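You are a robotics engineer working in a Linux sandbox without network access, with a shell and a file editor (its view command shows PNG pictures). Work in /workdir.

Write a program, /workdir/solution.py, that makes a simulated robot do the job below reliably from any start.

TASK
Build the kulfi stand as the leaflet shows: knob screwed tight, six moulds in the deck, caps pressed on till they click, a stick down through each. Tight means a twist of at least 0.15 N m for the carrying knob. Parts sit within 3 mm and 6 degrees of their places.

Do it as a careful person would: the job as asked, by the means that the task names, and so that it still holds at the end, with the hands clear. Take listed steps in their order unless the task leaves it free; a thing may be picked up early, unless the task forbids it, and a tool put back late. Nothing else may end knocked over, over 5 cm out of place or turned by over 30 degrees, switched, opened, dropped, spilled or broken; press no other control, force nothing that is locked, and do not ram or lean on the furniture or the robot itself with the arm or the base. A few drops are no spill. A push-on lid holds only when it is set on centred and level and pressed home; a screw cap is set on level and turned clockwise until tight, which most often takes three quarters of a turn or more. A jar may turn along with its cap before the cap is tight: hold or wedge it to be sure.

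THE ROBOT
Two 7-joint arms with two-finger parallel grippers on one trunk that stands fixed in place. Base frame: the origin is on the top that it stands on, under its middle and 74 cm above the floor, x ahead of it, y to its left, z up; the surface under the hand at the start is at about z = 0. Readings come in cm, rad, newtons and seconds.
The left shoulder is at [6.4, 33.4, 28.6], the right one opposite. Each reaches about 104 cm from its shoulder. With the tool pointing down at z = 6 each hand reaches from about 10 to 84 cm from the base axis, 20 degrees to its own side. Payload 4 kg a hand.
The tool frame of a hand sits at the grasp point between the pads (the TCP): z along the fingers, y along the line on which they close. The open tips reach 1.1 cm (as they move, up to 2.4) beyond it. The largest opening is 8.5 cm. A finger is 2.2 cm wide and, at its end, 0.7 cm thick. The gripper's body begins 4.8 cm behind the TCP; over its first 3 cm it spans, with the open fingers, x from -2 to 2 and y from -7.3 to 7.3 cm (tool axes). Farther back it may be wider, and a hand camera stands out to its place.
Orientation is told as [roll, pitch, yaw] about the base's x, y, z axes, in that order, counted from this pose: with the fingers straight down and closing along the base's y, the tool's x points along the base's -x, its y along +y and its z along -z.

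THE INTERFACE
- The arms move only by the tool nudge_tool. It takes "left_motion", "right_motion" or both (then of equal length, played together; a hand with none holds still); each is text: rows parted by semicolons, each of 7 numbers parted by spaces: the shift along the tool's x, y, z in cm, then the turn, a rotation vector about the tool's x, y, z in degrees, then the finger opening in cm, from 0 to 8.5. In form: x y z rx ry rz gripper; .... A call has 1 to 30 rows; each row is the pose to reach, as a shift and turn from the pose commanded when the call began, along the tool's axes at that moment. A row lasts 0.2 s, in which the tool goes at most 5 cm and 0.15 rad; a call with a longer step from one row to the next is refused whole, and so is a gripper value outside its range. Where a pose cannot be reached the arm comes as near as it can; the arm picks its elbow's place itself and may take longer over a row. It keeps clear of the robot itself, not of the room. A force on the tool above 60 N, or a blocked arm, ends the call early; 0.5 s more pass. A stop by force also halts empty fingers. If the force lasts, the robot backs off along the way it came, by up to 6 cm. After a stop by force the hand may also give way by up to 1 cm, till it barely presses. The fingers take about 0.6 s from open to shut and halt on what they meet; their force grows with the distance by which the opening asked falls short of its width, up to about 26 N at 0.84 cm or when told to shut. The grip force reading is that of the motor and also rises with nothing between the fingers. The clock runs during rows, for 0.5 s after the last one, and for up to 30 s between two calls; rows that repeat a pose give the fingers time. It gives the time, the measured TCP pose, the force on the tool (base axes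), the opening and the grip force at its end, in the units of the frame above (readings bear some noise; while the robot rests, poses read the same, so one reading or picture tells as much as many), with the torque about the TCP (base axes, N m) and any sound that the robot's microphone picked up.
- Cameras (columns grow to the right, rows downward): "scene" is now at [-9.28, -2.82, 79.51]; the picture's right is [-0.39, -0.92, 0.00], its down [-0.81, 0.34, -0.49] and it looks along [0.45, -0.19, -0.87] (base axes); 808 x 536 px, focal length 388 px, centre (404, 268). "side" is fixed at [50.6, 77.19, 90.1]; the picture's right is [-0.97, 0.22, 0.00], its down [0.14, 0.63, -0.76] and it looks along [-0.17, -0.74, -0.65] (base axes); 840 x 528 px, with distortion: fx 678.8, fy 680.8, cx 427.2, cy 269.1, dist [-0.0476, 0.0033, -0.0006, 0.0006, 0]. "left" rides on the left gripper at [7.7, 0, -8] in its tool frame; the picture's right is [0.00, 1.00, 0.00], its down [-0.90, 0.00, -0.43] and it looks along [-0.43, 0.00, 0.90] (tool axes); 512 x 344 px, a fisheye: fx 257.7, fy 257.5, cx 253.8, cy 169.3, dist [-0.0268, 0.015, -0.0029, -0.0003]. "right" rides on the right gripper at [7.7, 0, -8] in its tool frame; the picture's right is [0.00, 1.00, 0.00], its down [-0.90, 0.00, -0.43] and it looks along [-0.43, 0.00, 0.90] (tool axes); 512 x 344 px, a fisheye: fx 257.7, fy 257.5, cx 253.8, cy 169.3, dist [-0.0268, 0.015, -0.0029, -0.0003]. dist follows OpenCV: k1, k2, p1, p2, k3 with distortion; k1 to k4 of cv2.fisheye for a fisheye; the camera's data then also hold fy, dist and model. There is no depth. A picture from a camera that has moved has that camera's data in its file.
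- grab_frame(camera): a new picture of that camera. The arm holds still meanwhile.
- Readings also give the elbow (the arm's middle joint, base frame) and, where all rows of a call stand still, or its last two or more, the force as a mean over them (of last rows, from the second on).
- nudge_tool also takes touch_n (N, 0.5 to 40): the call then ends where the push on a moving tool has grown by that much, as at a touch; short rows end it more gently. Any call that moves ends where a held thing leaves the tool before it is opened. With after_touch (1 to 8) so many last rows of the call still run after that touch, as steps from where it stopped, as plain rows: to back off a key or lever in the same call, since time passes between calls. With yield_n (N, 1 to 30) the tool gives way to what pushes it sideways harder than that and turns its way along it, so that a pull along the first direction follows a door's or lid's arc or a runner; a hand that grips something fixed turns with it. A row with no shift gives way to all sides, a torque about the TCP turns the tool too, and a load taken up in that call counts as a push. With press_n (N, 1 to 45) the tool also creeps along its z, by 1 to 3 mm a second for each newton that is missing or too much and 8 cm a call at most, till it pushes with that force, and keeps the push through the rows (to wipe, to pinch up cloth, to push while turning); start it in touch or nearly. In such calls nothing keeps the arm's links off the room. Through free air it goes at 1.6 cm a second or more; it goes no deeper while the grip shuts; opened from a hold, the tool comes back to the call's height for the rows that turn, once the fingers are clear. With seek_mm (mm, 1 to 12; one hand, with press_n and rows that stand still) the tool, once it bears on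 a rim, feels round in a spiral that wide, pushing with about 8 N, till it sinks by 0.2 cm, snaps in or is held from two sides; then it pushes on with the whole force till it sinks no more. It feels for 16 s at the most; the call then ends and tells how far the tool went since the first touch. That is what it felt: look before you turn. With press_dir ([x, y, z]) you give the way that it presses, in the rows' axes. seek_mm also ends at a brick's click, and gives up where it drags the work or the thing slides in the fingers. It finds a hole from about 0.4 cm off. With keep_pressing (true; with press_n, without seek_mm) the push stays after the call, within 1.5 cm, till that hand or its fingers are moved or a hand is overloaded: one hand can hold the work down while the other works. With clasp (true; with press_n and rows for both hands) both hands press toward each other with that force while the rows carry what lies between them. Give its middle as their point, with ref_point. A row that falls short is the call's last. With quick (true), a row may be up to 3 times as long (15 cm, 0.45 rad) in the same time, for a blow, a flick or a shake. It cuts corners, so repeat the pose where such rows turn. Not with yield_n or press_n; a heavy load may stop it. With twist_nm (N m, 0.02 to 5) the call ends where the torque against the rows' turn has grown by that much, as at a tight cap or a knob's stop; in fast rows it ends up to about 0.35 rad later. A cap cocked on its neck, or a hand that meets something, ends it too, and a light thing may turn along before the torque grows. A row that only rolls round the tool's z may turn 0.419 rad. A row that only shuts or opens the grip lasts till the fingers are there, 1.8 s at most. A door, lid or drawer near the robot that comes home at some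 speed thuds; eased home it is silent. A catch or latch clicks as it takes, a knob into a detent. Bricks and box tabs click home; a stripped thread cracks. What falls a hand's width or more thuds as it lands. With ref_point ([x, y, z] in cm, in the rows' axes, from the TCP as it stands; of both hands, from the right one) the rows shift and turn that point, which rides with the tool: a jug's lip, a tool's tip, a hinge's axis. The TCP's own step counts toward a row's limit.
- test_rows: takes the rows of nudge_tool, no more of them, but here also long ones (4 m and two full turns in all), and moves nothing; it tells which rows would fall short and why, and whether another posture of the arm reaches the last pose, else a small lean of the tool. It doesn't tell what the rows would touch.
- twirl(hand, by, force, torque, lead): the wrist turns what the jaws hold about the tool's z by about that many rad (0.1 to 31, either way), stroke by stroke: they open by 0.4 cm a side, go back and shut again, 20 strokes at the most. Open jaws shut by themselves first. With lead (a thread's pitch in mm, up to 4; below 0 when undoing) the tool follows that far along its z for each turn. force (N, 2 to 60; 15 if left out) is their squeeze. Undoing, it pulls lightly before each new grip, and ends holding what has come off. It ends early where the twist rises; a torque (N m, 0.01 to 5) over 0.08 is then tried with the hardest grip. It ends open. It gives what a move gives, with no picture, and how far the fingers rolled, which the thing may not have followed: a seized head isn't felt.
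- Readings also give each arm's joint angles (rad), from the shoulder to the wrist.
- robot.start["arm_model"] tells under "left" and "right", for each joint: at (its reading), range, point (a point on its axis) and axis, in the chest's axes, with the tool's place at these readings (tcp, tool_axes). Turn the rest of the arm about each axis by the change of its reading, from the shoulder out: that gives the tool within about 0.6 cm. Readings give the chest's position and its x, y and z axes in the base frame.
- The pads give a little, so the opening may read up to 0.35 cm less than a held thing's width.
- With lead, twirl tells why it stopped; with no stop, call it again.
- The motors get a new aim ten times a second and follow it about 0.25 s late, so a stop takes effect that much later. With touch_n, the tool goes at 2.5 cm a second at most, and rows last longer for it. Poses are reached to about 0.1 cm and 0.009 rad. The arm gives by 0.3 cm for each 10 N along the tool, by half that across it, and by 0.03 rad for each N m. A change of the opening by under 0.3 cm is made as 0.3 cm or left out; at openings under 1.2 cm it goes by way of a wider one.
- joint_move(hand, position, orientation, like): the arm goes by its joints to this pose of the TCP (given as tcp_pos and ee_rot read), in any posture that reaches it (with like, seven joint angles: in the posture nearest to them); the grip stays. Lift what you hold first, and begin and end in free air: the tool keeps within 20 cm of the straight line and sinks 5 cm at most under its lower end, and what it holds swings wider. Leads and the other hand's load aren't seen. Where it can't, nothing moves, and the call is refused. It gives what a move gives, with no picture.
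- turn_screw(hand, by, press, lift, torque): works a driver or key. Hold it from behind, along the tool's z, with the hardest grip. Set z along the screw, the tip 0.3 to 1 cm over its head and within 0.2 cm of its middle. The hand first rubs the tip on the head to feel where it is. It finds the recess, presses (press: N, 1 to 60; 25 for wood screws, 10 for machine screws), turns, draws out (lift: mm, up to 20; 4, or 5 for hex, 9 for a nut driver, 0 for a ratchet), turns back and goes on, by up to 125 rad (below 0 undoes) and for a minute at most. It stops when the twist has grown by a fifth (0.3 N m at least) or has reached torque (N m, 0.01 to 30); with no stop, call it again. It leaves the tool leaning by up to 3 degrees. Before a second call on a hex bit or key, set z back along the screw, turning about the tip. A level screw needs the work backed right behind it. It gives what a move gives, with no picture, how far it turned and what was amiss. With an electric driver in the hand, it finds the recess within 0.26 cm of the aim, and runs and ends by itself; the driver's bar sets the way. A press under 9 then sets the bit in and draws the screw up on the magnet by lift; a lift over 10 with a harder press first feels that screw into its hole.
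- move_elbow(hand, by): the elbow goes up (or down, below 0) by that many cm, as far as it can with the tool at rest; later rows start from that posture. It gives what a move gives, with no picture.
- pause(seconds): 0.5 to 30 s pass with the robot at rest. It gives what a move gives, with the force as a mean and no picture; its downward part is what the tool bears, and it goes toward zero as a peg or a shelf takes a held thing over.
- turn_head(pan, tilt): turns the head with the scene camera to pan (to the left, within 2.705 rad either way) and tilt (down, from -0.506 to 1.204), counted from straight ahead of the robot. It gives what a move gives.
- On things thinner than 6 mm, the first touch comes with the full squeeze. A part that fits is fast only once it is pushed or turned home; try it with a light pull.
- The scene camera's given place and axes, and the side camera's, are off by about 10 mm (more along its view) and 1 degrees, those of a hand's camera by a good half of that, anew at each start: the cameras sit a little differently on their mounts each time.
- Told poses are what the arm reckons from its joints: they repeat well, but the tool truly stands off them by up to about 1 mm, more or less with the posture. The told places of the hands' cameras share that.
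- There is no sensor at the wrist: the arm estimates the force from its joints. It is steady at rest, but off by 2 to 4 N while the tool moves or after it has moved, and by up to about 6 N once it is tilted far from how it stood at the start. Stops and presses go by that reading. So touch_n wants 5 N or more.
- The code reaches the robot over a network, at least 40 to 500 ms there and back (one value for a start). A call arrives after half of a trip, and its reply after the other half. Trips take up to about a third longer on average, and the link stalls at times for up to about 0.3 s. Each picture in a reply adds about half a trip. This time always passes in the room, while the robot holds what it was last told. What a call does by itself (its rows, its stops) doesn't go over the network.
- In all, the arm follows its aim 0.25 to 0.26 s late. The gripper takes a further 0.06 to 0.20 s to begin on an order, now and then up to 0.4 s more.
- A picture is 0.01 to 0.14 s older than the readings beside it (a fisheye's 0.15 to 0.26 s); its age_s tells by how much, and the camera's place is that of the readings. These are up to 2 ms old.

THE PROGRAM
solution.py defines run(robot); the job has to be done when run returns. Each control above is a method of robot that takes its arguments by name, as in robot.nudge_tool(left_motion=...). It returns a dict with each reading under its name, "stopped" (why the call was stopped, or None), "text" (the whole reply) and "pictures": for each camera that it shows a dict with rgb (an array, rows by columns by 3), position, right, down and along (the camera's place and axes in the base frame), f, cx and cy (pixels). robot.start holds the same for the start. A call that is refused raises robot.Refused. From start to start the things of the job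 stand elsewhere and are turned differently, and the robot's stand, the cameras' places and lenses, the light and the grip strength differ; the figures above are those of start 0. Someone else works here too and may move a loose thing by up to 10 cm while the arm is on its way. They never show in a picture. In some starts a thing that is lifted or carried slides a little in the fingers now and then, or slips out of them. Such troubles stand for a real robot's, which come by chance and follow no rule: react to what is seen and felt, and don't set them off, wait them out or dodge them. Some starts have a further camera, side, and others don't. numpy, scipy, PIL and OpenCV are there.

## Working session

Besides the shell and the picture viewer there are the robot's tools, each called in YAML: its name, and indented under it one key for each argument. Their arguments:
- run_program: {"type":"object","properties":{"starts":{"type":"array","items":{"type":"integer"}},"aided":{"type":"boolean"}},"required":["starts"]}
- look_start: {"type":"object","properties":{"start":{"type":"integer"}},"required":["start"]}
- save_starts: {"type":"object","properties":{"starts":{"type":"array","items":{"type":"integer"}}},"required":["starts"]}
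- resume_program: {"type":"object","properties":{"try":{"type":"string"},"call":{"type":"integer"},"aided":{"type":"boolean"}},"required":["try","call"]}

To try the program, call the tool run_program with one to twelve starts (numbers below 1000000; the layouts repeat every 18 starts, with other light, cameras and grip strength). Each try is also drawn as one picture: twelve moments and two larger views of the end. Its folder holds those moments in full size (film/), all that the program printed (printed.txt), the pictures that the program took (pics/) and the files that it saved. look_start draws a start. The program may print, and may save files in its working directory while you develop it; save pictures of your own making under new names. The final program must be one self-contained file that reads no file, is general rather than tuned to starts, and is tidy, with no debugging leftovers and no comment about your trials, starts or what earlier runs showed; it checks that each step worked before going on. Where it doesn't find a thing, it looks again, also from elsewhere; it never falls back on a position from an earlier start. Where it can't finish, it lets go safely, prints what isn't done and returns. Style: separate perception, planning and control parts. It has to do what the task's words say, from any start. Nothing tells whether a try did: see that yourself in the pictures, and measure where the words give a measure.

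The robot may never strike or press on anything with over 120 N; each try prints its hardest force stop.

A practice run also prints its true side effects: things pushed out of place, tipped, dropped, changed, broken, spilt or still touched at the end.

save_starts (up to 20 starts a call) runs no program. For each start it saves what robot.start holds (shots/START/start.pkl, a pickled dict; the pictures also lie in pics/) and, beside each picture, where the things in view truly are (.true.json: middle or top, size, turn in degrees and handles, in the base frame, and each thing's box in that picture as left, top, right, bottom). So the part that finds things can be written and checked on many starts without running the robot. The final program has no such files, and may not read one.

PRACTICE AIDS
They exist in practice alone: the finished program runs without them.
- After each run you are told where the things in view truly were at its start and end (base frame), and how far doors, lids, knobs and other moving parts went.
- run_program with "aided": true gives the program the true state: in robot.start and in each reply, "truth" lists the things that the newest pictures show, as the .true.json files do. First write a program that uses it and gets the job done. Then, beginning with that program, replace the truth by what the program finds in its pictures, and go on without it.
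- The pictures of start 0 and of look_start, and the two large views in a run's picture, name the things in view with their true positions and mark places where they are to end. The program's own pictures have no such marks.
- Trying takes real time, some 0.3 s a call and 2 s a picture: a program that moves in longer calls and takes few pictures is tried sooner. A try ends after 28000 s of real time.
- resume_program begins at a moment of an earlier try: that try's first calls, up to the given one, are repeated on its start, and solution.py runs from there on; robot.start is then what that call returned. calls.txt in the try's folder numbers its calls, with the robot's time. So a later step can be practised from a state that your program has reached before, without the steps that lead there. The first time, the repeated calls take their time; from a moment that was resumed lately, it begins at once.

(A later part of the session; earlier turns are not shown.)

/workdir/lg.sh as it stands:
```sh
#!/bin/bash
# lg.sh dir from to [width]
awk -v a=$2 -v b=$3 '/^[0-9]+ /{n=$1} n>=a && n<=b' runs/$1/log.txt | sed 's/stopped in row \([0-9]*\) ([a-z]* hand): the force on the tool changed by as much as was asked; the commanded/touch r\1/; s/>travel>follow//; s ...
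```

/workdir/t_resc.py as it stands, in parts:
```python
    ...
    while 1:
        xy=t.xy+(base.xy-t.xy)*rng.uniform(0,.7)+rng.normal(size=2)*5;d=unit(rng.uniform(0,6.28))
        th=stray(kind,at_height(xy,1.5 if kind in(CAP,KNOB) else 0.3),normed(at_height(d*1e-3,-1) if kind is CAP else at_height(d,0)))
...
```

run_program:
  starts: [54,55,56,57,58,59,60,61,62,63,64,65]

```text
start 54: the program ran to its end; ended at 907 s after 558 calls; force stops 0; side effects: none; picture: runs/024_start54/film.png
truly, at the start (base frame, cm): kulfi stand base middle [37.8, -23.0, 4.4], turned -90.0 degrees; six-hole deck middle [48.6, 7.3, 1.1], turned -91.0 degrees; kulfi mould middle [7.6, -13.6, 4.3], turned -82.0 degrees; bamboo stick middle [47.2, -48.8, 7.4], turned 85.0 degrees; kulfi mould middle [47.4, -6.7, 4.3], turned -73.0 degrees; bamboo stick middle [46.8, -53.3, 7.4], turned 85.0 degrees; kulfi mould middle [9.5, 3.3, 4.3], turned 13.0 degrees; bamboo stick middle [46.4, -57.7, 7.4], turned 85.0 degrees; kulfi mould middle [32.0, 1.2, 4.3], turned -90.0 degrees; bamboo stick middle [51.2, -49.1, 7.4], turned 85.0 degrees; kulfi mould middle [39.9, -9.3, 4.3], turned 159.0 degrees; bamboo stick middle [50.8, -53.6, 7.4], turned 85.0 degrees; kulfi mould middle [25.9, -3.0, 4.3], turned -86.0 degrees; bamboo stick middle [50.4, -58.1, 7.4], turned 85.0 degrees; carrying knob middle [42.8, -39.4, 1.4], turned -77.0 degrees; mould cap middle [15.2, -24.1, 1.0], turned 163.0 degrees
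truly, at the end (base frame, cm): kulfi stand base middle [37.8, -23.0, 4.4], turned -90.0 degrees; six-hole deck middle [37.8, -23.1, 6.5], turned -117.0 degrees; kulfi mould middle [38.1, -29.7, 4.9], turned 141.0 degrees; bamboo stick middle [43.6, -26.1, 7.8], turned 117.0 degrees; kulfi mould middle [43.3, -19.4, 4.9], turned -86.0 degrees; bamboo stick middle [38.1, -29.7, 7.8], turned 121.0 degrees; kulfi mould middle [43.6, -26.1, 4.9], turned -74.0 degrees; bamboo stick middle [31.9, -20.0, 7.8], turned 143.0 degrees; kulfi mould middle [32.3, -26.7, 4.9], turned -83.0 degrees; bamboo stick middle [43.2, -19.5, 7.8], turned 147.0 degrees; kulfi mould middle [37.5, -16.5, 4.9], turned 49.0 degrees; bamboo stick middle [37.5, -16.5, 7.8], turned 160.0 degrees; kulfi mould middle [31.9, -20.1, 4.9], turned -140.0 degrees; bamboo stick middle [32.3, -26.7, 7.8], turned 114.0 degrees; carrying knob middle [37.8, -23.0, 9.0], turned 63.0 degrees; mould cap middle [31.9, -20.1, 9.4], turned 177.0 degrees
The kulfi stand is built.

start 55: the program ran to its end; ended at 1139 s after 619 calls; force stops 0; side effects: none; picture: runs/024_start55/film.png
truly, at the start (base frame, cm): kulfi stand base middle [35.0, -19.8, 4.4], turned -89.0 degrees; six-hole deck middle [45.3, 6.9, 1.1], turned -91.0 degrees; kulfi mould middle [9.7, -12.1, 4.3], turned 161.0 degrees; bamboo stick middle [39.4, -38.7, 7.4], turned 96.0 degrees; kulfi mould middle [48.5, -12.6, 4.3], turned 166.0 degrees; bamboo stick middle [39.8, -43.2, 7.4], turned 96.0 degrees; kulfi mould middle [29.6, 5.4, 4.3], turned -44.0 degrees; bamboo stick middle [40.3, -47.7, 7.4], turned 96.0 degrees; kulfi mould middle [27.8, -4.0, 4.3], turned 117.0 degrees; bamboo stick middle [43.4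, -38.3, 7.4], turned 96.0 degrees; kulfi mould middle [28.5, -36.4, 4.3], turned -134.0 degrees; bamboo stick middle [43.8, -42.8, 7.4], turned 96.0 degrees; kulfi mould middle [10.9, -1.8, 4.3], turned -61.0 degrees; bamboo stick middle [44.2, -47.3, 7.4], turned 96.0 degrees; carrying knob middle [12.4, -42.6, 1.4], turned 106.0 degrees; mould cap middle [50.9, -31.3, 1.0], turned 93.0 degrees
truly, at the end (base frame, cm): kulfi stand base middle [34.8, -19.8, 4.4], turned -90.0 degrees; six-hole deck middle [34.9, -19.7, 6.5], turned -113.0 degrees; kulfi mould middle [35.5, -26.3, 4.9], turned 95.0 degrees; bamboo stick middle [41.0, -22.3, 7.8], turned 123.0 degrees; kulfi mould middle [40.9, -22.4, 4.9], turned 145.0 degrees; bamboo stick middle [34.1, -13.2, 7.8], turned 148.0 degrees; kulfi mould middle [34.1, -13.2, 4.9], turned 141.0 degrees; bamboo stick middle [28.8, -17.2, 7.8], turned 164.0 degrees; kulfi mould middle [40.1, -15.8, 4.9], turned 125.0 degrees; bamboo stick middle [40.1, -15.8, 7.8], turned 142.0 degrees; kulfi mould middle [29.6, -23.7, 4.9], turned -60.0 degrees; bamboo stick middle [35.5, -26.3, 7.8], turned 123.0 degrees; kulfi mould middle [28.8, -17.2, 4.9], turned -10.0 degrees; bamboo stick middle [29.6, -23.8, 7.8], turned 115.0 degrees; carrying knob middle [34.8, -19.8, 9.0], turned -106.0 degrees; mould cap middle [34.1, -13.2, 9.4], turned -62.0 degrees
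Setback: the mould has slipped out of the fingers.
The kulfi stand is built.

start 56: the program ran to its end; ended at 1072 s after 623 calls; force stops 0; side effects: none; picture: runs/024_start56/film.png
truly, at the start (base frame, cm): kulfi stand base middle [42.0, 0.9, 4.4], turned -1.0 degrees; six-hole deck middle [41.6, 33.4, 1.1], turned 94.0 degrees; kulfi mould middle [13.8, 8.1, 4.3], turned 149.0 degrees; bamboo stick middle [42.4, -17.7, 7.4], turned 92.0 degrees; kulfi mould middle [10.1, 22.1, 4.3], turned 158.0 degrees; bamboo stick middle [42.6, -22.2, 7.4], turned 92.0 degrees; kulfi mould middle [24.0, 38.3, 4.3], turned -9.0 degrees; bamboo stick middle [42.8, -26.7, 7.4], turned 92.0 degrees; kulfi mould middle [36.3, 18.6, 4.3], turned 132.0 degrees; bamboo stick middle [46.4, -17.5, 7.4], turned 92.0 degrees; kulfi mould middle [27.1, 7.6, 4.3], turned -106.0 degrees; bamboo stick middle [46.6, -22.0, 7.4], turned 92.0 degrees; kulfi mould middle [25.5, 14.7, 4.3], turned 85.0 degrees; bamboo stick middle [46.8, -26.5, 7.4], turned 92.0 degrees; carrying knob middle [31.1, -12.4, 1.4], turned 66.0 degrees; mould cap middle [25.7, -29.0, 1.0], turned 113.0 degrees
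truly, at the end (base frame, cm): kulfi stand base middle [42.1, 1.1, 4.4], turned -4.0 degrees; six-hole deck middle [42.1, 1.1, 6.5], turned 49.0 degrees; kulfi mould middle [43.3, 7.5, 4.9], turned 153.0 degrees; bamboo stick middle [47.1, -3.2, 7.8], turned 83.0 degrees; kulfi mould middle [35.9, -1.2, 4.9], turned 121.0 degrees; bamboo stick middle [40.8, -5.4, 7.8], turned 118.0 degrees; kulfi mould middle [37.1, 5.4, 4.9], turned -32.0 degrees; bamboo stick middle [43.4, 7.5, 7.7], turned 129.0 degrees; kulfi mould middle [47.1, -3.3, 4.9], turned 114.0 degrees; bamboo stick middle [48.4, 3.3, 7.8], turned 111.0 degrees; kulfi mould middle [40.8, -5.4, 4.9], turned 153.0 degrees; bamboo stick middle [37.0, 5.4, 7.8], turned 82.0 degrees; kulfi mould middle [48.3, 3.3, 4.9], turned 172.0 degrees; bamboo stick middle [35.9, -1.2, 7.8], turned 128.0 degrees; carrying knob middle [42.1, 1.1, 9.0], turned -153.0 degrees; mould cap middle [35.9, -1.2, 9.4], turned -119.0 degrees
Setback: the mould isn't where it was.
The kulfi stand is built.

start 57: the program ran to its end; ended at 1076 s after 513 calls; force stops 0; side effects: none; picture: runs/024_start57/film.png
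truly, at the start (base frame, cm): kulfi stand base middle [37.4, -17.7, 4.4], turned -88.0 degrees; six-hole deck middle [45.3, 12.2, 1.1], turned -91.0 degrees; kulfi mould middle [24.6, 21.0, 4.3], turned -4.0 degrees; bamboo stick middle [44.8, -32.9, 7.4], turned 82.0 degrees; kulfi mould middle [11.5, -4.5, 4.3], turned 37.0 degrees; bamboo stick middle [44.1, -37.4, 7.4], turned 82.0 degrees; kulfi mould middle [3.5, 8.1, 4.3], turned 88.0 degrees; bamboo stick middle [43.5, -41.8, 7.4], turned 82.0 degrees; kulfi mould middle [21.5, 0.6, 4.3], turned -179.0 degrees; bamboo stick middle [48.7, -33.5, 7.4], turned 82.0 degrees; kulfi mould middle [23.0, 7.5, 4.3], turned 133.0 degrees; bamboo stick middle [48.1, -37.9, 7.4], turned 82.0 degrees; kulfi mould middle [42.6, -1.9, 4.3], turned 132.0 degrees; bamboo stick middle [47.5, -42.4, 7.4], turned 82.0 degrees; carrying knob middle [49.6, -2.6, 1.4], turned -16.0 degrees; mould cap middle [18.4, -34.3, 1.0], turned -34.0 degrees
truly, at the end (base frame, cm): kulfi stand base middle [37.5, -17.6, 4.4], turned -88.0 degrees; six-hole deck middle [37.5, -17.6, 6.5], turned -117.0 degrees; kulfi mould middle [31.9, -21.2, 4.9], turned -15.0 degrees; bamboo stick middle [42.9, -13.9, 7.8], turned 75.0 degrees; kulfi mould middle [31.6, -14.6, 4.9], turned 20.0 degrees; bamboo stick middle [37.0, -11.0, 7.8], turned 119.0 degrees; kulfi mould middle [37.8, -24.2, 4.9], turned 65.0 degrees; bamboo stick middle [37.8, -24.2, 7.8], turned 86.0 degrees; kulfi mould middle [42.9, -14.0, 4.9], turned 178.0 degrees; bamboo stick middle [43.3, -20.6, 7.8], turned 97.0 degrees; kulfi mould middle [37.0, -11.0, 4.9], turned 10.0 degrees; bamboo stick middle [31.6, -14.6, 7.8], turned 100.0 degrees; kulfi mould middle [43.3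, -20.5, 4.9], turned 88.0 degrees; bamboo stick middle [31.9, -21.3, 7.8], turned 97.0 degrees; carrying knob middle [37.5, -17.6, 9.0], turned 95.0 degrees; mould cap middle [31.9, -21.2, 9.4], turned -80.0 degrees
The kulfi stand is built.

start 58: the program ran to its end; ended at 1308 s after 645 calls; force stops 0; side effects: none; picture: runs/024_start58/film.png
truly, at the start (base frame, cm): kulfi stand base middle [41.7, -30.2, 4.4], turned 166.0 degrees; six-hole deck middle [47.7, 1.3, 1.1], turned -92.0 degrees; kulfi mould middle [26.1, -17.3, 4.3], turned -158.0 degrees; bamboo stick middle [43.3, -45.6, 7.4], turned 92.0 degrees; kulfi mould middle [26.4, -26.3, 4.3], turned -97.0 degrees; bamboo stick middle [43.5, -50.1, 7.4], turned 92.0 degrees; kulfi mould middle [16.5, -13.7, 4.3], turned 152.0 degrees; bamboo stick middle [43.6, -54.6, 7.4], turned 92.0 degrees; kulfi mould middle [26.4, 7.9, 4.3], turned 44.0 degrees; bamboo stick middle [47.3, -45.5, 7.4], turned 92.0 degrees; kulfi mould middle [26.1, -5.1, 4.3], turned -60.0 degrees; bamboo stick middle [47.5, -50.0, 7.4], turned 92.0 degrees; kulfi mould middle [10.9, 0.0, 4.3], turned -112.0 degrees; bamboo stick middle [47.6, -54.5, 7.4], turned 92.0 degrees; carrying knob middle [25.8, -32.6, 1.4], turned 5.0 degrees; mould cap middle [27.0, -50.9, 1.0], turned -116.0 degrees
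truly, at the end (base frame, cm): kulfi stand base middle [41.5, -30.1, 4.4], turned 165.0 degrees; six-hole deck middle [41.6, -30.2, 6.5], turned -128.0 degrees; kulfi mould middle [47.6, -27.6, 4.9], turned 172.0 degrees; bamboo stick middle [46.8, -34.2, 7.8], turned 124.0 degrees; kulfi mould middle [46.8, -34.2, 4.9], turned -145.0 degrees; bamboo stick middle [42.5, -23.6, 7.8], turned 96.0 degrees; kulfi mould middle [40.7, -36.7, 4.9], turned 48.0 degrees; bamboo stick middle [40.8, -36.7, 7.8], turned 113.0 degrees; kulfi mould middle [36.4, -26.1, 4.9], turned -31.0 degrees; bamboo stick middle [47.6, -27.5, 7.8], turned 115.0 degrees; kulfi mould middle [42.5, -23.5, 4.9], turned -178.0 degrees; bamboo stick middle [36.5, -26.1, 7.8], turned 138.0 degrees; kulfi mould middle [35.4, -32.7, 4.9], turned -139.0 degrees; bamboo stick middle [35.4, -32.7, 7.8], turned 107.0 degrees; carrying knob middle [41.5, -30.1, 9.0], turned -164.0 degrees; mould cap middle [47.6, -27.6, 9.4], turned -71.0 degrees
Setback: the deck has slipped out of the fingers.
Setback: the mould has slipped out of the fingers.
The kulfi stand is built.

start 59: the program ran to its end; ended at 842 s after 535 calls; force stops 0; side effects: none; picture: runs/024_start59/film.png
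truly, at the start (base frame, cm): kulfi stand base middle [39.5, -41.3, 4.4], turned 173.0 degrees; six-hole deck middle [45.5, -7.4, 1.1], turned -93.0 degrees; kulfi mould middle [34.9, -23.0, 4.3], turned -85.0 degrees; bamboo stick middle [42.9, -57.5, 7.4], turned 84.0 degrees; kulfi mould middle [15.2, -6.4, 4.3], turned 51.0 degrees; bamboo stick middle [42.4, -61.9, 7.4], turned 84.0 degrees; kulfi mould middle [24.8, -24.8, 4.3], turned -130.0 degrees; bamboo stick middle [42.0, -66.4, 7.4], turned 84.0 degrees; kulfi mould middle [29.2, -9.0, 4.3], turned 89.0 degrees; bamboo stick middle [46.9, -57.9, 7.4], turned 84.0 degrees; kulfi mould middle [21.5, -34.4, 4.3], turned -21.0 degrees; bamboo stick middle [46.4, -62.4, 7.4], turned 84.0 degrees; kulfi mould middle [12.6, -20.7, 4.3], turned -28.0 degrees; bamboo stick middle [46.0, -66.8, 7.4], turned 84.0 degrees; carrying knob middle [51.6, -75.8, 1.4], turned -154.0 degrees; mould cap middle [24.6, -75.2, 1.0], turned 0.0 degrees
truly, at the end (base frame, cm): kulfi stand base middle [39.5, -41.2, 4.4], turned 173.0 degrees; six-hole deck middle [39.5, -41.2, 6.5], turned -140.0 degrees; kulfi mould middle [45.9, -40.1, 4.9], turned -114.0 degrees; bamboo stick middle [46.0, -40.1, 7.8], turned 109.0 degrees; kulfi mould middle [35.1, -36.2, 4.9], turned -38.0 degrees; bamboo stick middle [37.2, -47.4, 7.8], turned 133.0 degrees; kulfi mould middle [32.9, -42.3, 4.9], turned -120.0 degrees; bamboo stick middle [35.1, -36.2, 7.8], turned 121.0 degrees; kulfi mould middle [41.6, -35.0, 4.9], turned -41.0 degrees; bamboo stick middle [43.5, -46.3, 7.8], turned 119.0 degrees; kulfi mould middle [37.2, -47.3, 4.9], turned -98.0 degrees; bamboo stick middle [41.7, -34.9, 7.8], turned 88.0 degrees; kulfi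 mould middle [43.6, -46.3, 4.9], turned -110.0 degrees; bamboo stick middle [32.9, -42.3, 7.8], turned 75.0 degrees; carrying knob middle [39.5, -41.2, 9.0], turned -144.0 degrees; mould cap middle [37.2, -47.3, 9.4], turned -63.0 degrees
The kulfi stand is built.

start 60: the program ran to its end; ended at 888 s after 554 calls; force stops 0; side effects: none; picture: runs/024_start60/film.png
truly, at the start (base frame, cm): kulfi stand base middle [35.6, -6.0, 4.4], turned -88.0 degrees; six-hole deck middle [43.1, 27.2, 1.1], turned -93.0 degrees; kulfi mould middle [11.9, -0.5, 4.3], turned -129.0 degrees; bamboo stick middle [35.9, -27.4, 7.4], turned 98.0 degrees; kulfi mould middle [13.9, 20.3, 4.3], turned -56.0 degrees; bamboo stick middle [36.5, -31.9, 7.4], turned 98.0 degrees; kulfi mould middle [17.2, 13.0, 4.3], turned -72.0 degrees; bamboo stick middle [37.2, -36.3, 7.4], turned 98.0 degrees; kulfi mould middle [20.6, 0.0, 4.3], turned -126.0 degrees; bamboo stick middle [39.8, -26.8, 7.4], turned 98.0 degrees; kulfi mould middle [36.9, 9.5, 4.3], turned 88.0 degrees; bamboo stick middle [40.5, -31.3, 7.4], turned 98.0 degrees; kulfi mould middle [25.0, 19.6, 4.3], turned -167.0 degrees; bamboo stick middle [41.1, -35.7, 7.4], turned 98.0 degrees; carrying knob middle [44.8, 9.4, 1.4], turned -82.0 degrees; mould cap middle [11.0, -9.4, 1.0], turned 70.0 degrees
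truly, at the end (base frame, cm): kulfi stand base middle [35.6, -5.8, 4.4], turned -89.0 degrees; six-hole deck middle [35.5, -5.9, 6.5], turned -137.0 degrees; kulfi mould middle [29.0, -7.3, 4.9], turned -41.0 degrees; bamboo stick middle [40.0, -10.9, 7.8], turned 143.0 degrees; kulfi mould middle [40.0, -10.8, 4.9], turned -75.0 degrees; bamboo stick middle [37.5, 0.5, 7.8], turned 144.0 degrees; kulfi mould middle [31.0, -1.1, 4.9], turned -32.0 degrees; bamboo stick middle [33.7, -12.2, 7.8], turned 124.0 degrees; kulfi mould middle [37.5, 0.4, 4.9], turned -164.0 degrees; bamboo stick middle [41.9, -4.4, 7.8], turned 127.0 degrees; kulfi mould middle [41.9, -4.3, 4.9], turned 113.0 degrees; bamboo stick middle [31.0, -1.1, 7.8], turned 172.0 degrees; kulfi mould middle [33.6, -12.2, 4.9], turned 147.0 degrees; bamboo stick middle [29.0, -7.4, 7.8], turned 157.0 degrees; carrying knob middle [35.6, -5.8, 9.0], turned 112.0 degrees; mould cap middle [37.5, 0.4, 9.4], turned -32.0 degrees
The kulfi stand is built.

start 61: the program ran to its end; ended at 894 s after 560 calls; force stops 0; side effects: none; picture: runs/024_start61/film.png
truly, at the start (base frame, cm): kulfi stand base middle [40.9, -30.0, 4.4], turned -97.0 degrees; six-hole deck middle [48.4, 1.8, 1.1], turned -90.0 degrees; kulfi mould middle [23.7, 5.4, 4.3], turned 60.0 degrees; bamboo stick middle [41.9, -48.8, 7.4], turned 93.0 degrees; kulfi mould middle [18.3, -10.5, 4.3], turned -156.0 degrees; bamboo stick middle [42.1, -53.3, 7.4], turned 93.0 degrees; kulfi mould middle [28.0, -7.9, 4.3], turned -41.0 degrees; bamboo stick middle [42.3, -57.8, 7.4], turned 93.0 degrees; kulfi mould middle [39.7, -12.6, 4.3], turned 13.0 degrees; bamboo stick middle [45.9, -48.6, 7.4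], turned 93.0 degrees; kulfi mould middle [49.1, -13.2, 4.3], turned -49.0 degrees; bamboo stick middle [46.1, -53.1, 7.4], turned 93.0 degrees; kulfi mould middle [25.9, -19.5, 4.3], turned -11.0 degrees; bamboo stick middle [46.3, -57.6, 7.4], turned 93.0 degrees; carrying knob middle [51.8, -44.1, 1.4], turned 125.0 degrees; mould cap middle [27.5, -63.9, 1.0], turned -107.0 degrees
truly, at the end (base frame, cm): kulfi stand base middle [40.9, -30.0, 4.4], turned -98.0 degrees; six-hole deck middle [41.0, -30.0, 6.5], turned -129.0 degrees; kulfi mould middle [39.9, -36.6, 4.9], turned 48.0 degrees; bamboo stick middle [47.1, -27.6, 7.8], turned 125.0 degrees; kulfi mould middle [34.7, -32.4, 4.9], turned -170.0 degrees; bamboo stick middle [40.0, -36.6, 7.8], turned 152.0 degrees; kulfi mould middle [35.7, -25.9, 4.9], turned -98.0 degrees; bamboo stick middle [34.8, -32.4, 7.8], turned 117.0 degrees; kulfi mould middle [46.0, -34.1, 4.9], turned -32.0 degrees; bamboo stick middle [46.1, -34.2, 7.8], turned 124.0 degrees; kulfi mould middle [47.1, -27.7, 4.9], turned -22.0 degrees; bamboo stick middle [41.9, -23.4, 7.8], turned 121.0 degrees; kulfi mould middle [41.9, -23.5, 4.9], turned -113.0 degrees; bamboo stick middle [35.6, -25.9, 7.8], turned 138.0 degrees; carrying knob middle [40.9, -30.0, 9.0], turned 174.0 degrees; mould cap middle [41.9, -23.5, 9.4], turned -62.0 degrees
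Setback: the cap has slipped out of the fingers.
Setback: the stick has slipped out of the fingers.
The kulfi stand is built.

start 62: the program ran to its end; ended at 908 s after 559 calls; force stops 0; side effects: none; picture: runs/024_start62/film.png
truly, at the start (base frame, cm): kulfi stand base middle [36.8, -29.0, 4.4], turned -91.0 degrees; six-hole deck middle [42.7, 2.5, 1.1], turned -97.0 degrees; kulfi mould middle [18.1, -18.2, 4.3], turned -157.0 degrees; bamboo stick middle [43.3, -49.4, 7.4], turned 95.0 degrees; kulfi mould middle [31.2, -12.6, 4.3], turned 130.0 degrees; bamboo stick middle [43.7, -53.9, 7.4], turned 95.0 degrees; kulfi mould middle [1.3, -12.7, 4.3], turned 7.0 degrees; bamboo stick middle [44.0, -58.4, 7.4], turned 95.0 degrees; kulfi mould middle [14.8, -36.5, 4.3], turned 74.0 degrees; bamboo stick middle [47.3, -49.1, 7.4], turned 95.0 degrees; kulfi mould middle [38.9, -12.3, 4.3], turned 81.0 degrees; bamboo stick middle [47.7, -53.5, 7.4], turned 95.0 degrees; kulfi mould middle [24.4, -0.3, 4.3], turned 86.0 degrees; bamboo stick middle [48.0, -58.0, 7.4], turned 95.0 degrees; carrying knob middle [55.8, -59.3, 1.4], turned 154.0 degrees; mould cap middle [27.6, -46.8, 1.0], turned 0.0 degrees
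truly, at the end (base frame, cm): kulfi stand base middle [36.7, -29.0, 4.4], turned -91.0 degrees; six-hole deck middle [36.7, -28.9, 6.5], turned -135.0 degrees; kulfi mould middle [30.2, -30.5, 4.9], turned -167.0 degrees; bamboo stick middle [43.1, -27.2, 7.8], turned 128.0 degrees; kulfi mould middle [38.4, -22.5, 4.9], turned 17.0 degrees; bamboo stick middle [35.0, -35.3, 7.8], turned 166.0 degrees; kulfi mould middle [41.3, -33.6, 4.9], turned 2.0 degrees; bamboo stick middle [30.3, -30.5, 7.8], turned 123.0 degrees; kulfi mould middle [35.0, -35.3, 4.9], turned -28.0 degrees; bamboo stick middle [41.2, -33.6, 7.8], turned 124.0 degrees; kulfi mould middle [43.0, -27.3, 4.9], turned 59.0 degrees; bamboo stick middle [38.3, -22.4, 7.8], turned 126.0 degrees; kulfi mould middle [32.1, -24.2, 4.9], turned 9.0 degrees; bamboo stick middle [32.1, -24.1, 7.8], turned 143.0 degrees; carrying knob middle [36.7, -29.0, 9.0], turned -72.0 degrees; mould cap middle [43.0, -27.3, 9.4], turned 10.0 degrees
Setback: the mould has slid in the fingers.
The kulfi stand is built.

start 63: the program ran to its end; ended at 1065 s after 559 calls; force stops 0; side effects: none; picture: runs/024_start63/film.png
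truly, at the start (base frame, cm): kulfi stand base middle [39.5, -9.2, 4.4], turned -86.0 degrees; six-hole deck middle [49.5, 23.2, 1.1], turned -89.0 degrees; kulfi mould middle [33.6, 9.8, 4.3], turned -12.0 degrees; bamboo stick middle [34.7, -32.4, 7.4], turned 100.0 degrees; kulfi mould middle [40.8, 6.4, 4.3], turned 6.0 degrees; bamboo stick middle [35.4, -36.8, 7.4], turned 100.0 degrees; kulfi mould middle [29.7, 21.7, 4.3], turned -106.0 degrees; bamboo stick middle [36.2, -41.3, 7.4], turned 100.0 degrees; kulfi mould middle [18.5, -7.0, 4.3], turned -6.0 degrees; bamboo stick middle [38.6, -31.7, 7.4], turned 100.0 degrees; kulfi mould middle [14.5, 6.0, 4.3], turned 66.0 degrees; bamboo stick middle [39.4, -36.1, 7.4], turned 100.0 degrees; kulfi mould middle [22.5, 10.3, 4.3], turned -11.0 degrees; bamboo stick middle [40.2, -40.6, 7.4], turned 100.0 degrees; carrying knob middle [46.4, -27.8, 1.4], turned 0.0 degrees; mould cap middle [15.2, -44.3, 1.0], turned 49.0 degrees
truly, at the end (base frame, cm): kulfi stand base middle [39.6, -9.2, 4.4], turned -91.0 degrees; six-hole deck middle [39.6, -9.2, 6.5], turned -129.0 degrees; kulfi mould middle [45.7, -6.9, 4.9], turned -14.0 degrees; bamboo stick middle [44.9, -13.3, 7.8], turned -153.0 degrees; kulfi mould middle [44.9, -13.3, 4.9], turned -10.0 degrees; bamboo stick middle [40.6, -2.7, 7.8], turned 149.0 degrees; kulfi mould middle [38.5, -15.8, 4.9], turned -122.0 degrees; bamboo stick middle [33.5, -11.6, 7.8], turned 160.0 degrees; kulfi mould middle [34.5, -5.1, 4.9], turned -83.0 degrees; bamboo stick middle [45.7, -7.0, 7.8], turned 130.0 degrees; kulfi mould middle [33.4, -11.6, 4.9], turned 36.0 degrees; bamboo stick middle [38.6, -15.9, 7.8], turned 166.0 degrees; kulfi mould middle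 [40.6, -2.8, 4.9], turned 28.0 degrees; bamboo stick middle [34.6, -5.1, 7.8], turned 156.0 degrees; carrying knob middle [39.6, -9.2, 9.0], turned 67.0 degrees; mould cap middle [34.5, -5.1, 9.4], turned 147.0 degrees
The kulfi stand is built.

start 64: the program ran to its end; ended at 1316 s after 720 calls; force stops 0; side effects: none; picture: runs/024_start64/film.png
truly, at the start (base frame, cm): kulfi stand base middle [39.7, -54.0, 4.4], turned -170.0 degrees; six-hole deck middle [48.4, -17.2, 1.1], turned -97.0 degrees; kulfi mould middle [13.7, -20.9, 4.3], turned 14.0 degrees; bamboo stick middle [42.8, -70.5, 7.4], turned 90.0 degrees; kulfi mould middle [34.9, -33.0, 4.3], turned -53.0 degrees; bamboo stick middle [42.8, -75.0, 7.4], turned 90.0 degrees; kulfi mould middle [28.4, -13.4, 4.3], turned -6.0 degrees; bamboo stick middle [42.8, -79.5, 7.4], turned 90.0 degrees; kulfi mould middle [23.8, -28.7, 4.3], turned 108.0 degrees; bamboo stick middle [46.8, -70.5, 7.4], turned 90.0 degrees; kulfi mould middle [16.8, -7.5, 4.3], turned -136.0 degrees; bamboo stick middle [46.8, -75.0, 7.4], turned 90.0 degrees; kulfi mould middle [23.8, -42.8, 4.3], turned 114.0 degrees; bamboo stick middle [46.8, -79.5, 7.4], turned 90.0 degrees; carrying knob middle [46.9, -35.8, 1.4], turned -15.0 degrees; mould cap middle [26.4, -75.7, 1.0], turned 133.0 degrees
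truly, at the end (base frame, cm): kulfi stand base middle [39.7, -53.9, 4.4], turned -171.0 degrees; six-hole deck middle [39.7, -53.9, 6.5], turned -147.0 degrees; kulfi mould middle [43.2, -59.4, 4.9], turned -67.0 degrees; bamboo stick middle [42.8, -48.1, 7.8], turned 114.0 degrees; kulfi mould middle [46.2, -53.6, 4.9], turned -81.0 degrees; bamboo stick middle [43.2, -59.4, 7.8], turned 132.0 degrees; kulfi mould middle [42.8, -48.1, 4.9], turned -138.0 degrees; bamboo stick middle [36.0, -48.4, 7.8], turned 126.0 degrees; kulfi mould middle [33.0, -54.2, 4.9], turned 125.0 degrees; bamboo stick middle [46.3, -53.5, 7.8], turned 105.0 degrees; kulfi mould middle [36.0, -48.4, 4.9], turned 173.0 degrees; bamboo stick middle [36.6, -59.7, 7.8], turned 139.0 degrees; kulfi mould middle [36.6, -59.7, 4.9], turned 60.0 degrees; bamboo stick middle [32.9, -54.2, 7.8], turned 115.0 degrees; carrying knob middle [39.7, -53.9, 9.0], turned 82.0 degrees; mould cap middle [42.8, -48.1, 9.4], turned 167.0 degrees
Setback: the mould has slipped out of the fingers.
The kulfi stand is built.

start 65: the program ran to its end; ended at 617 s after 338 calls; force stops 0; side effects: none; picture: runs/024_start65/film.png
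truly, at the start (base frame, cm): kulfi stand base middle [40.3, -20.8, 4.4], turned -87.0 degrees; six-hole deck middle [51.4, 13.1, 1.1], turned -94.0 degrees; kulfi mould middle [25.1, -24.6, 4.3], turned 179.0 degrees; bamboo stick middle [44.2, -37.1, 7.4], turned 99.0 degrees; kulfi mould middle [29.5, 4.2, 4.3], turned 32.0 degrees; bamboo stick middle [44.9, -41.6, 7.4], turned 99.0 degrees; kulfi mould middle [8.2, 18.5, 4.3], turned -173.0 degrees; bamboo stick middle [45.5, -46.0, 7.4], turned 99.0 degrees; kulfi mould middle [26.1, -34.8, 4.3], turned -122.0 degrees; bamboo stick middle [48.1, -36.5, 7.4], turned 99.0 degrees; kulfi mould middle [40.0, -3.5, 4.3], turned -23.0 degrees; bamboo stick middle [48.8, -40.9, 7.4], turned 99.0 degrees; kulfi mould middle [23.8, -7.0, 4.3], turned -173.0 degrees; bamboo stick middle [49.5, -45.4, 7.4], turned 99.0 degrees; carrying knob middle [13.4, -40.1, 1.4], turned -160.0 degrees; mould cap middle [25.3, -16.1, 1.0], turned 175.0 degrees
truly, at the end (base frame, cm): kulfi stand base middle [40.3, -20.8, 4.4], turned -87.0 degrees; six-hole deck middle [40.3, -20.8, 6.5], turned -123.0 degrees; kulfi mould middle [34.3, -23.8, 4.9], turned -152.0 degrees; bamboo stick middle [44.2, -37.1, 7.4], turned 99.0 degrees; kulfi mould middle [34.7, -17.2, 4.9], turned -25.0 degrees; bamboo stick middle [44.9, -41.6, 7.4], turned 99.0 degrees; kulfi mould middle [5.3, 12.3, 1.8], turned 154.0 degrees; bamboo stick middle [45.5, -46.0, 7.4], turned 99.0 degrees; kulfi mould middle [39.9, -27.3, 4.9], turned -177.0 degrees; bamboo stick middle [48.1, -36.5, 7.4], turned 99.0 degrees; kulfi mould middle [46.1, -17.7, 4.9], turned -44.0 degrees; bamboo stick middle [48.8, -40.9, 7.4], turned 99.0 degrees; kulfi mould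 middle [40.6, -14.1, 4.9], turned 69.0 degrees; bamboo stick middle [49.5, -45.4, 7.4], turned 99.0 degrees; carrying knob middle [40.3, -20.8, 9.0], turned -23.0 degrees; mould cap middle [25.3, -16.1, 1.0], turned 175.0 degrees
Setback: the mould isn't where it was.
Setback: the right hand didn't get where it was sent.
Setback: the right hand didn't get where it was sent.
Setback: the right hand didn't get where it was sent.
Setback: the right hand didn't get where it was sent.
Setback: the right hand didn't get where it was sent.
Setback: the right hand didn't get where it was sent.
Setback: the right hand didn't get where it was sent.
Setback: the right hand didn't get where it was sent.
Stopped: the same step fails again and again. Not fitted: 1 x mould, 6 x cap, 6 x stick.
```

```bash
cd /workdir; for d in runs/024_*; do echo -n "$(grep '# roll' $d/log.txt | awk '{s+=$3; if($3<4.4) printf "%.1f/", s}') | "; done; echo; n=$(grep -B3 -m1 '^!!' runs/024_start65/log.txt | grep -o '^[0-9]*' | tail -1); ./lg.sh 024_start65 $((n-14)) $((n+45)) 210 | sed 's/>order//; s/measure>views_from>/mv>/'
```

```text
18.2/38.0/38.1/38.1/ | 28.8/38.1/38.1/38.2/ | 38.3/38.3/38.4/ | 38.1/38.4/38.5/ | 38.4/38.6/38.8/ | 22.6/33.8/38.2/38.2/38.3/ | 38.0/38.1/38.2/ | 0.7/1.8/38.2/38.2/38.3/ | 5.7/10.9/24.7/32.8/33.7/37.8/38.1/38.3/ | 38.8/38.8/38.8/ | 5.7/35.5/38.1/38.2/38.2/ | 38.0/38.1/38.3/ | 
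1 1s begin>straighten>rise l [45.82,-4.03,37.8] F [0,-1,-0] w 8.52 q3 -0.2 q7 2.3   
2 9s begin>straighten>joint_move l [38.23,46.61,35.01] F [2,-1,3] Mz 0.15 w 8.52 q7 0.0   
3 10s begin>straighten>rise r [36.56,-50.93,36.04] F [1,0,-0] w 8.52 q3 0.5 q7 -2.5   
4 18s begin>straighten>joint_move r [20.27,-64.96,34] F [1,-0,-1] w 8.52 q7 0.0   
5 19s begin>survey>change_to>park r [20.29,-64.95,34.01] F [0,0,-1] w 8.52 q7 0.0   
6 21s begin>survey>follow l [46.07,32.99,32] F [2,-3,3] w 8.52 q7 -0.0   
8 24s begin>survey>follow l [36.59,23.59,26.01] F [2,-0,3] w 8.52 q7 -1.4   
10 28s begin>survey>follow l [42.78,2.11,31.97] F [-0,0,3] w 8.52 q3 -0.5 q7 -0.2   
12 31s begin>survey>follow l [31.19,7.17,26] F [0,-2,3] w 8.52 q3 -1.0 q7 1.1   
14 34s begin>survey>follow l [21.9,5.22,30.02] F [0,0,2] w 8.52 q3 -0.8 q7 -0.1   
16 37s begin>survey>change_to>park l [38.22,46.6,34.94] F [0,-1,4] w 8.52 q7 -0.0   
17 39s begin>survey>follow r [15.66,-67.69,33.95] F [-1,-0,-1] Mz 0.17 w 8.52 q3 0.2 q7 0.0   
19 41s begin>survey>follow r [41.81,-64.95,32.04] F [0,-0,-0] w 8.52 q7 -0.0   
21 44s begin>survey>follow r [35.66,-53.32,26.01] F [0,0,1] w 8.52 q3 -0.4 q7 1.3   
23 47s begin>survey>follow r [49.82,-37.35,31.99] F [1,-2,0] w 8.52 q7 -0.0   
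25 50s begin>survey>follow r [37.58,-28.2,25.99] F [2,-2,-0] Mz 0.14 w 8.52 q7 -1.4   
27 54s begin>survey>follow r [45.59,-5.84,31.96] F [1,-2,-1] w 8.52 q3 -0.3 q7 -0.1   
29 57s begin>survey>follow r [32.38,-8.54,26.02] F [0,0,-0] Mz 0.18 w 8.52 q3 -0.7 q7 1.2   
31 60s begin>survey>follow r [23.33,-6.09,30.02] F [0,-0,-0] w 8.52 q3 -0.6 q7 -0.0   
   # calibrate [-0.06,0.16,-0.92,-0.05,0.29,0.95] [0.17,-0.26,0.36,0.57,0.26,-0.33]
   # calibrate [-0.15,0.12,-0.82,-0.05,0.39,0.78] [0.15,-0.26,0.37,0.56,0.29,-0.33]
   # chart deck [51.5,13.3] 0.75; base [40.3,-20.6] 0.85; block [46.8,-41] 0.71; mould [40,-3.4] 0.89; mould [29.5,4.3] 0.88; mould [25.1,-24.5] 0.87; mould [23.8,-6.9] 0.82; mould [26.1,-34.7] 0.79; mould [8.2
   # transfer deck mid [51.45,13.25,0.15] axis [0,0,1] cost 7.6 right at [51.45,13.25,2.9] twist 0.0 lean 0.00 griplean 0.00 foot [0,-0,2.9] stop None
33 69s deck>take_over>views_from>follow r [40.22,-20.7,26.93] F [0,0,-0] w 8.52 q3 -0.4 q7 0.9   
35 72s deck>take_over>views_from>follow r [40.34,-20.67,18.97] F [1,-1,0] w 8.52 q3 -0.6 q7 1.9   
37 77s deck>take_over>views_from>follow r [40.3,-20.61,19] F [-0,-1,-1] w 8.52 q7 -0.0   
39 82s deck>take_over>views_from>follow r [40.3,-20.66,19.04] F [0,-0,-1] Mz 0.12 w 8.52 q3 0.3 q7 -2.0   
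41 85s deck>take_over>views_from>follow r [40.28,-20.64,27.03] F [0,-1,-1] w 8.52 q7 -1.0   
   # calibrate [0.14,-0.27,0.36,0.55,0.31,-0.33]
43 87s deck>inspect>mv>follow r [40.3,-20.71,18.99] F [-1,-0,-1] w 8.52 q7 -1.0   
   # base at [40.34,-20.71] z0.00: [40.35,-20.71] yaw 0.000 g -0.10 sup 0.99 seen 1.00
   # transfer deck mid [51.45,13.25,0.15] axis [0,0,1] cost 7.6 right at [51.45,13.25,2.9] twist 0.0 lean 0.00 griplean 0.00 foot [0,-0,2.9] stop None
```

```bash
cd /workdir; n=$(grep -n -m1 '^!!' runs/024_start65/log.txt | cut -d: -f1); n=$(head -$n runs/024_start65/log.txt | grep -o '^[0-9]\+' | tail -1); echo $n; ./lg.sh 024_start65 $((n-3)) $((n+100)) 200 | sed 's/>order//; s/measure>views_from>/mv>/' | grep -v "search>survey>follow l" | awk 'NR<=44'
```

```text
269
266 472s mould>pick>approach>follow r [7.92,18.6,20.89] F [0,-1,-0] w 6.08 q3 -0.2 q7 -1.5   
   # mould at [8.21,18.58] z0.00: [8.26,18.55] yaw 0.000 g -0.09 sup 1.00 seen 1.00
268 474s mould>pick>go>follow r [8.02,18.6,12.92] F [-1,-0,-0] w 6.08 q3 -0.2 q7 -1.5   
   # mould at [8.26,18.55] z0.00: NOT [8.26,18.55] yaw 0.000 g 0.00 sup 0.00 seen 1.00
   # find_again mould False [8.26,18.55]
   # mould at [8.26,18.55] z0.00: NOT [8.26,18.55] yaw 0.000 g 0.00 sup 0.00 seen 1.00
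   # find_again mould False [8.26,18.55]
!! Setback: the mould isn't where it was.
270 475s back_off>rise r [8.04,18.58,17.88] F [-0,1,-1] w 6.08 q3 -0.2 q7 -1.5   
271 480s search>seek>take_over>change_to>park r [48.66,-28.09,26.27] F [0,0,-1] w 6.08 q7 -0.6   
272 484s search>seek>take_over>change_to>park r [20.34,-64.88,34.09] F [-0,0,-2] w 6.08 q3 0.6 q7 0.1   
273 489s search>seek>take_over>views_from>follow l [8.31,18.6,27.03] F [1,-2,2] w 8.52 q3 -0.6 q7 -0.3   
275 493s search>seek>take_over>views_from>follow l [8.24,18.6,19.06] F [0,1,2] Mz -0.11 w 8.52 q3 -0.8 q7 -0.9   
276 496s search>seek>take_over>views_from>follow>lift_elbow l [8.25,18.59,19.05] F [0,0,2] w 8.52 q3 -0.5 q7 -1.8 {'by': 9.752517903178074}  
278 500s search>seek>take_over>views_from>follow l [8.24,18.52,38.5] F [-0,0,2] w 8.52 q7 -0.7   
279 504s search>seek>take_over>views_from>follow l [8.3,18.58,18.96] F [-1,1,3] w 8.52 q7 -0.0   
281 507s search>seek>take_over>views_from>follow l [8.27,18.54,38.48] F [-0,1,4] Mz 0.12 w 8.52 q3 0.2 q7 1.0   
282 511s search>seek>take_over>views_from>follow l [8.27,18.66,18.97] F [1,-3,3] w 8.52 q3 0.6 q7 1.7   
284 516s search>seek>take_over>views_from>follow l [8.32,18.54,27.06] F [-0,-1,2] Mz -0.13 w 8.52 q3 0.2 q7 0.8   
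   # calibrate [-0.15,0.12,-0.82,-0.05,0.39,0.78]
286 519s search>seek>views_from>follow l [12.42,15.79,20.01] F [2,-1,3] w 8.52 q3 0.8 q7 2.2   
288 522s search>seek>views_from>follow l [0.69,13.64,19.96] F [1,-0,1] w 8.52 q3 0.2 q7 0.7   
290 525s search>seek>views_from>way_to>straighten>rise l [0.68,13.68,36.05] F [1,0,1] w 8.52 q3 0.2 q7 0.6   
291 532s search>seek>views_from>way_to>straighten>joint_move l [38.27,46.67,35.01] F [-1,-0,3] w 8.52 q7 0.0   
292 536s search>seek>views_from>follow l [9.53,9.69,19.95] F [1,-1,4] w 8.52 q3 -0.8 q7 0.0   
294 540s search>seek>views_from>follow l [16.93,16.17,19.94] F [0,-2,2] w 8.52 q3 -0.6 q7 -0.6   
296 543s search>seek>views_from>follow l [5,14.66,19.98] F [-2,-2,3] w 8.52 q3 -1.0 q7 -1.7   
   # recognise None
   # follow score 0.90 [4.17,11.67,2.33] [-0.48,-0.87,0.11]
   # track mould mid [4.17,11.67,1.72] axis [-0.48,-0.87,0.11] astray
298 549s search>seek>views_from>follow l [2.42,15.64,19.98] F [-1,-1,4] Mz -0.11 w 8.52 q3 -0.8 q7 -0.6   
299 552s search>seek>views_from>follow l [-0.21,16.87,19.99] F [1,-1,1] w 8.52 q3 -0.6 q7 0.9   
300 556s search>seek>views_from>follow l [-1.96,18.17,20.01] F [1,-2,2] w 8.52 q3 -0.4 q7 2.1   
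302 559s search>seek>views_from>follow l [8.9,13.38,19.95] F [-0,-1,4] w 8.52 q3 -0.2 q7 1.4   
304 562s search>seek>views_from>follow l [4.57,16.65,19.94] F [0,-2,2] w 8.52 q3 -0.4 q7 0.2   
306 565s search>seek>views_from>follow l [12.02,7.3,20.01] F [-2,0,3] Mz -0.12 w 8.52 q3 -0.5 q7 -0.9   
308 568s search>seek>views_from>follow l [11.36,17.14,20] F [0,-0,3] w 8.52 q3 -0.4 q7 -1.7   
   # recognise None
   # follow score 0.88 [4.12,11.63,2.4] [-0.47,-0.87,0.14]
   # track mould mid [4.11,11.61,1.72] axis [-0.47,-0.87,0.11] astray
   # plan NONE
   # push mould mid [4.11,11.61,1.72] axis [-0.47,-0.87,0.11] astray right from [5.31,14.77,5.24] lean 0.25 by [3.32,6.16,0] DRAG
310 576s mould>push>take_over>change_to>park l [38.21,46.65,34.99] F [1,-2,4] Mz -0.11 w 8.52 q3 0.5 q7 0.1   
311 578s mould>push>set_fingers r [20.37,-64.87,34.07] F [-1,-0,-2] w 0.0 q3 0.6 q7 0.1   
```

```bash
cd /workdir; ./lg.sh 024_start65 312 340 260 | sed 's/>order//; s/measure>views_from>/mv>/' | head -34; grep -m2 "blocked\|short\|reach" <(./lg.sh 024_start65 314 340 400) | cut -c150-400
```

```text
312 mould>push>approach>can_follow test: right hand would fall short: row 14,15,16,17,18,19 (row 14: joint 6,7 at its end (1 is at the shoulder); short by 1.2 cm and 0.925 rad; another posture of the arm reaches the last pose)
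   # plan NONE
   # push mould mid [4.11,11.61,1.72] axis [-0.47,-0.87,0.11] astray right from [5.31,14.77,5.24] lean -0.25 by [3.32,6.16,0] DRAG
313 579s mould>push>set_fingers r [20.37,-64.87,34.07] F [-1,-0,-2] w 0.0 q3 0.6 q7 0.1   
315 585s mould>push>approach>follow r [45.79,-20.7,25.06] F [1,-0,-2] w 0.0 q7 -0.8   
316 589s mould>push>approach>follow r [5.09,14.52,17.13] F [-1,-0,-1] w 0.0 q3 -0.3 q7 -1.5   
317 590s mould>push>go>follow r [5.39,14.79,10.24] F [0,-2,-1] w 0.0 q3 -0.3 q7 -1.5   
318 595s mould>push>lower>slide r [5.36,14.82,5.32] F [-0,0,2] w 0.0 q3 -0.2 q7 -1.4 {t6.0} STOP touch r20 
319 600s mould>push r [7.65,20.92,2.61] F [-3,-6,10] w 0.0 q3 -0.2 q7 -1.4 {'press_n': 10.0}  
320 601s mould>push>rise r [7.92,21.03,10.14] F [-0,1,-1] w 0.0 q3 -0.2 q7 -1.5   
321 603s search>seek>take_over>change_to>park r [7.77,21.08,21.99] F [1,-0,-0] w 0.0 q3 -0.2 q7 -1.5   
!! Setback: the right hand didn't get where it was sent.
322 604s back_off>rise r [7.76,21.11,22.35] F [-0,-0,-2] w 0.0 q3 -0.2 q7 -1.5   
323 605s search>seek>take_over>change_to>park r [7.76,21.12,22.32] F [-0,-1,-2] w 0.0 q3 -0.2 q7 -1.5   
!! Setback: the right hand didn't get where it was sent.
324 606s back_off>rise r [7.76,21.12,22.33] F [-0,-1,-2] w 0.0 q3 -0.2 q7 -1.5   
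325 606s search>seek>take_over>change_to>park r [7.76,21.12,22.33] F [-0,-1,-2] w 0.0 q3 -0.2 q7 -1.5   
!! Setback: the right hand didn't get where it was sent.
326 607s back_off>rise r [7.76,21.12,22.33] F [-0,-1,-2] w 0.0 q3 -0.2 q7 -1.5   
327 608s search>seek>take_over>change_to>park r [7.77,21.12,22.33] F [-0,-1,-2] w 0.0 q3 -0.2 q7 -1.5   
!! Setback: the right hand didn't get where it was sent.
328 609s back_off>rise r [7.76,21.12,22.33] F [-0,-1,-2] w 0.0 q3 -0.2 q7 -1.5   
329 610s search>seek>take_over>change_to>park r [7.77,21.12,22.33] F [-0,-1,-2] w 0.0 q3 -0.2 q7 -1.5   
!! Setback: the right hand didn't get where it was sent.
330 610s back_off>rise r [7.76,21.12,22.33] F [-0,-1,-2] w 0.0 q3 -0.2 q7 -1.5   
331 611s search>seek>take_over>change_to>park r [7.77,21.12,22.33] F [-0,-1,-2] w 0.0 q3 -0.2 q7 -1.5   
!! Setback: the right hand didn't get where it was sent.
332 612s back_off>rise r [7.76,21.12,22.33] F [-0,-1,-2] w 0.0 q3 -0.2 q7 -1.5   
333 613s search>seek>take_over>change_to>park r [7.76,21.12,22.33] F [-0,-1,-2] w 0.0 q3 -0.2 q7 -1.5   
!! Setback: the right hand didn't get where it was sent.
334 614s back_off>rise r [7.77,21.12,22.33] F [-0,-1,-2] w 0.0 q3 -0.2 q7 -1.5   
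335 615s search>seek>take_over>change_to>park r [7.76,21.12,22.33] F [-0,-1,-2] w 0.0 q3 -0.2 q7 -1.5   
!! Setback: the right hand didn't get where it was sent.
336 615s back_off>rise r [7.77,21.12,22.33] F [-0,-1,-2] w 0.0 q3 -0.2 q7 -1.5   
```

```bash
cd /workdir; sed -i 's/xy=t.xy+(base.xy-t.xy)\*rng.uniform(0,.7)+rng.normal(size=2)\*5;/xy=t.xy+(base.xy-t.xy)*rng.uniform(0,float(os.environ.get("SH",.7)))+rng.normal(size=2)*5;/' t_resc.py; (SH=0.1 python t_resc.py mould 8 0 1 2 3 4 5 6 7 8 > v/o1 & SH=0.1 python t_resc.py mould 8 9 10 11 12 13 14 15 16 17 > v/o2; wait); cat v/o1 v/o2 | cut -c1-220
```

```text
1 NONE 0 [  8. -13.   2.] [ 0.5 -0.8  0.1] 0 grasps base [ 35. -20.] open 10.0 room 11.8 (13.0, 'cap')
3 NONE 0 [ 9. 12.  2.] [0.2 1.  0.1] 0 grasps base [ 37. -18.] open 10.0 room 10.8 (22.0, 'cap')
8 NONE 0 [  1. -12.   2.] [-0.7 -0.7  0.1] 0 grasps base [ 37. -29.] open 5.9 room 6.4 (30.4, 'base')
mould [('direct', 57), ('drag', 3), ('later', 0), ('lay', 12), ('none', 3), (('pushes', 1, True), 4)] time mean 0.4 max 2.9
mould [('direct', 60), ('drag', 2), ('later', 2), ('lay', 12), (('pushes', 1, True), 2)] time mean 0.6 max 7.7
```

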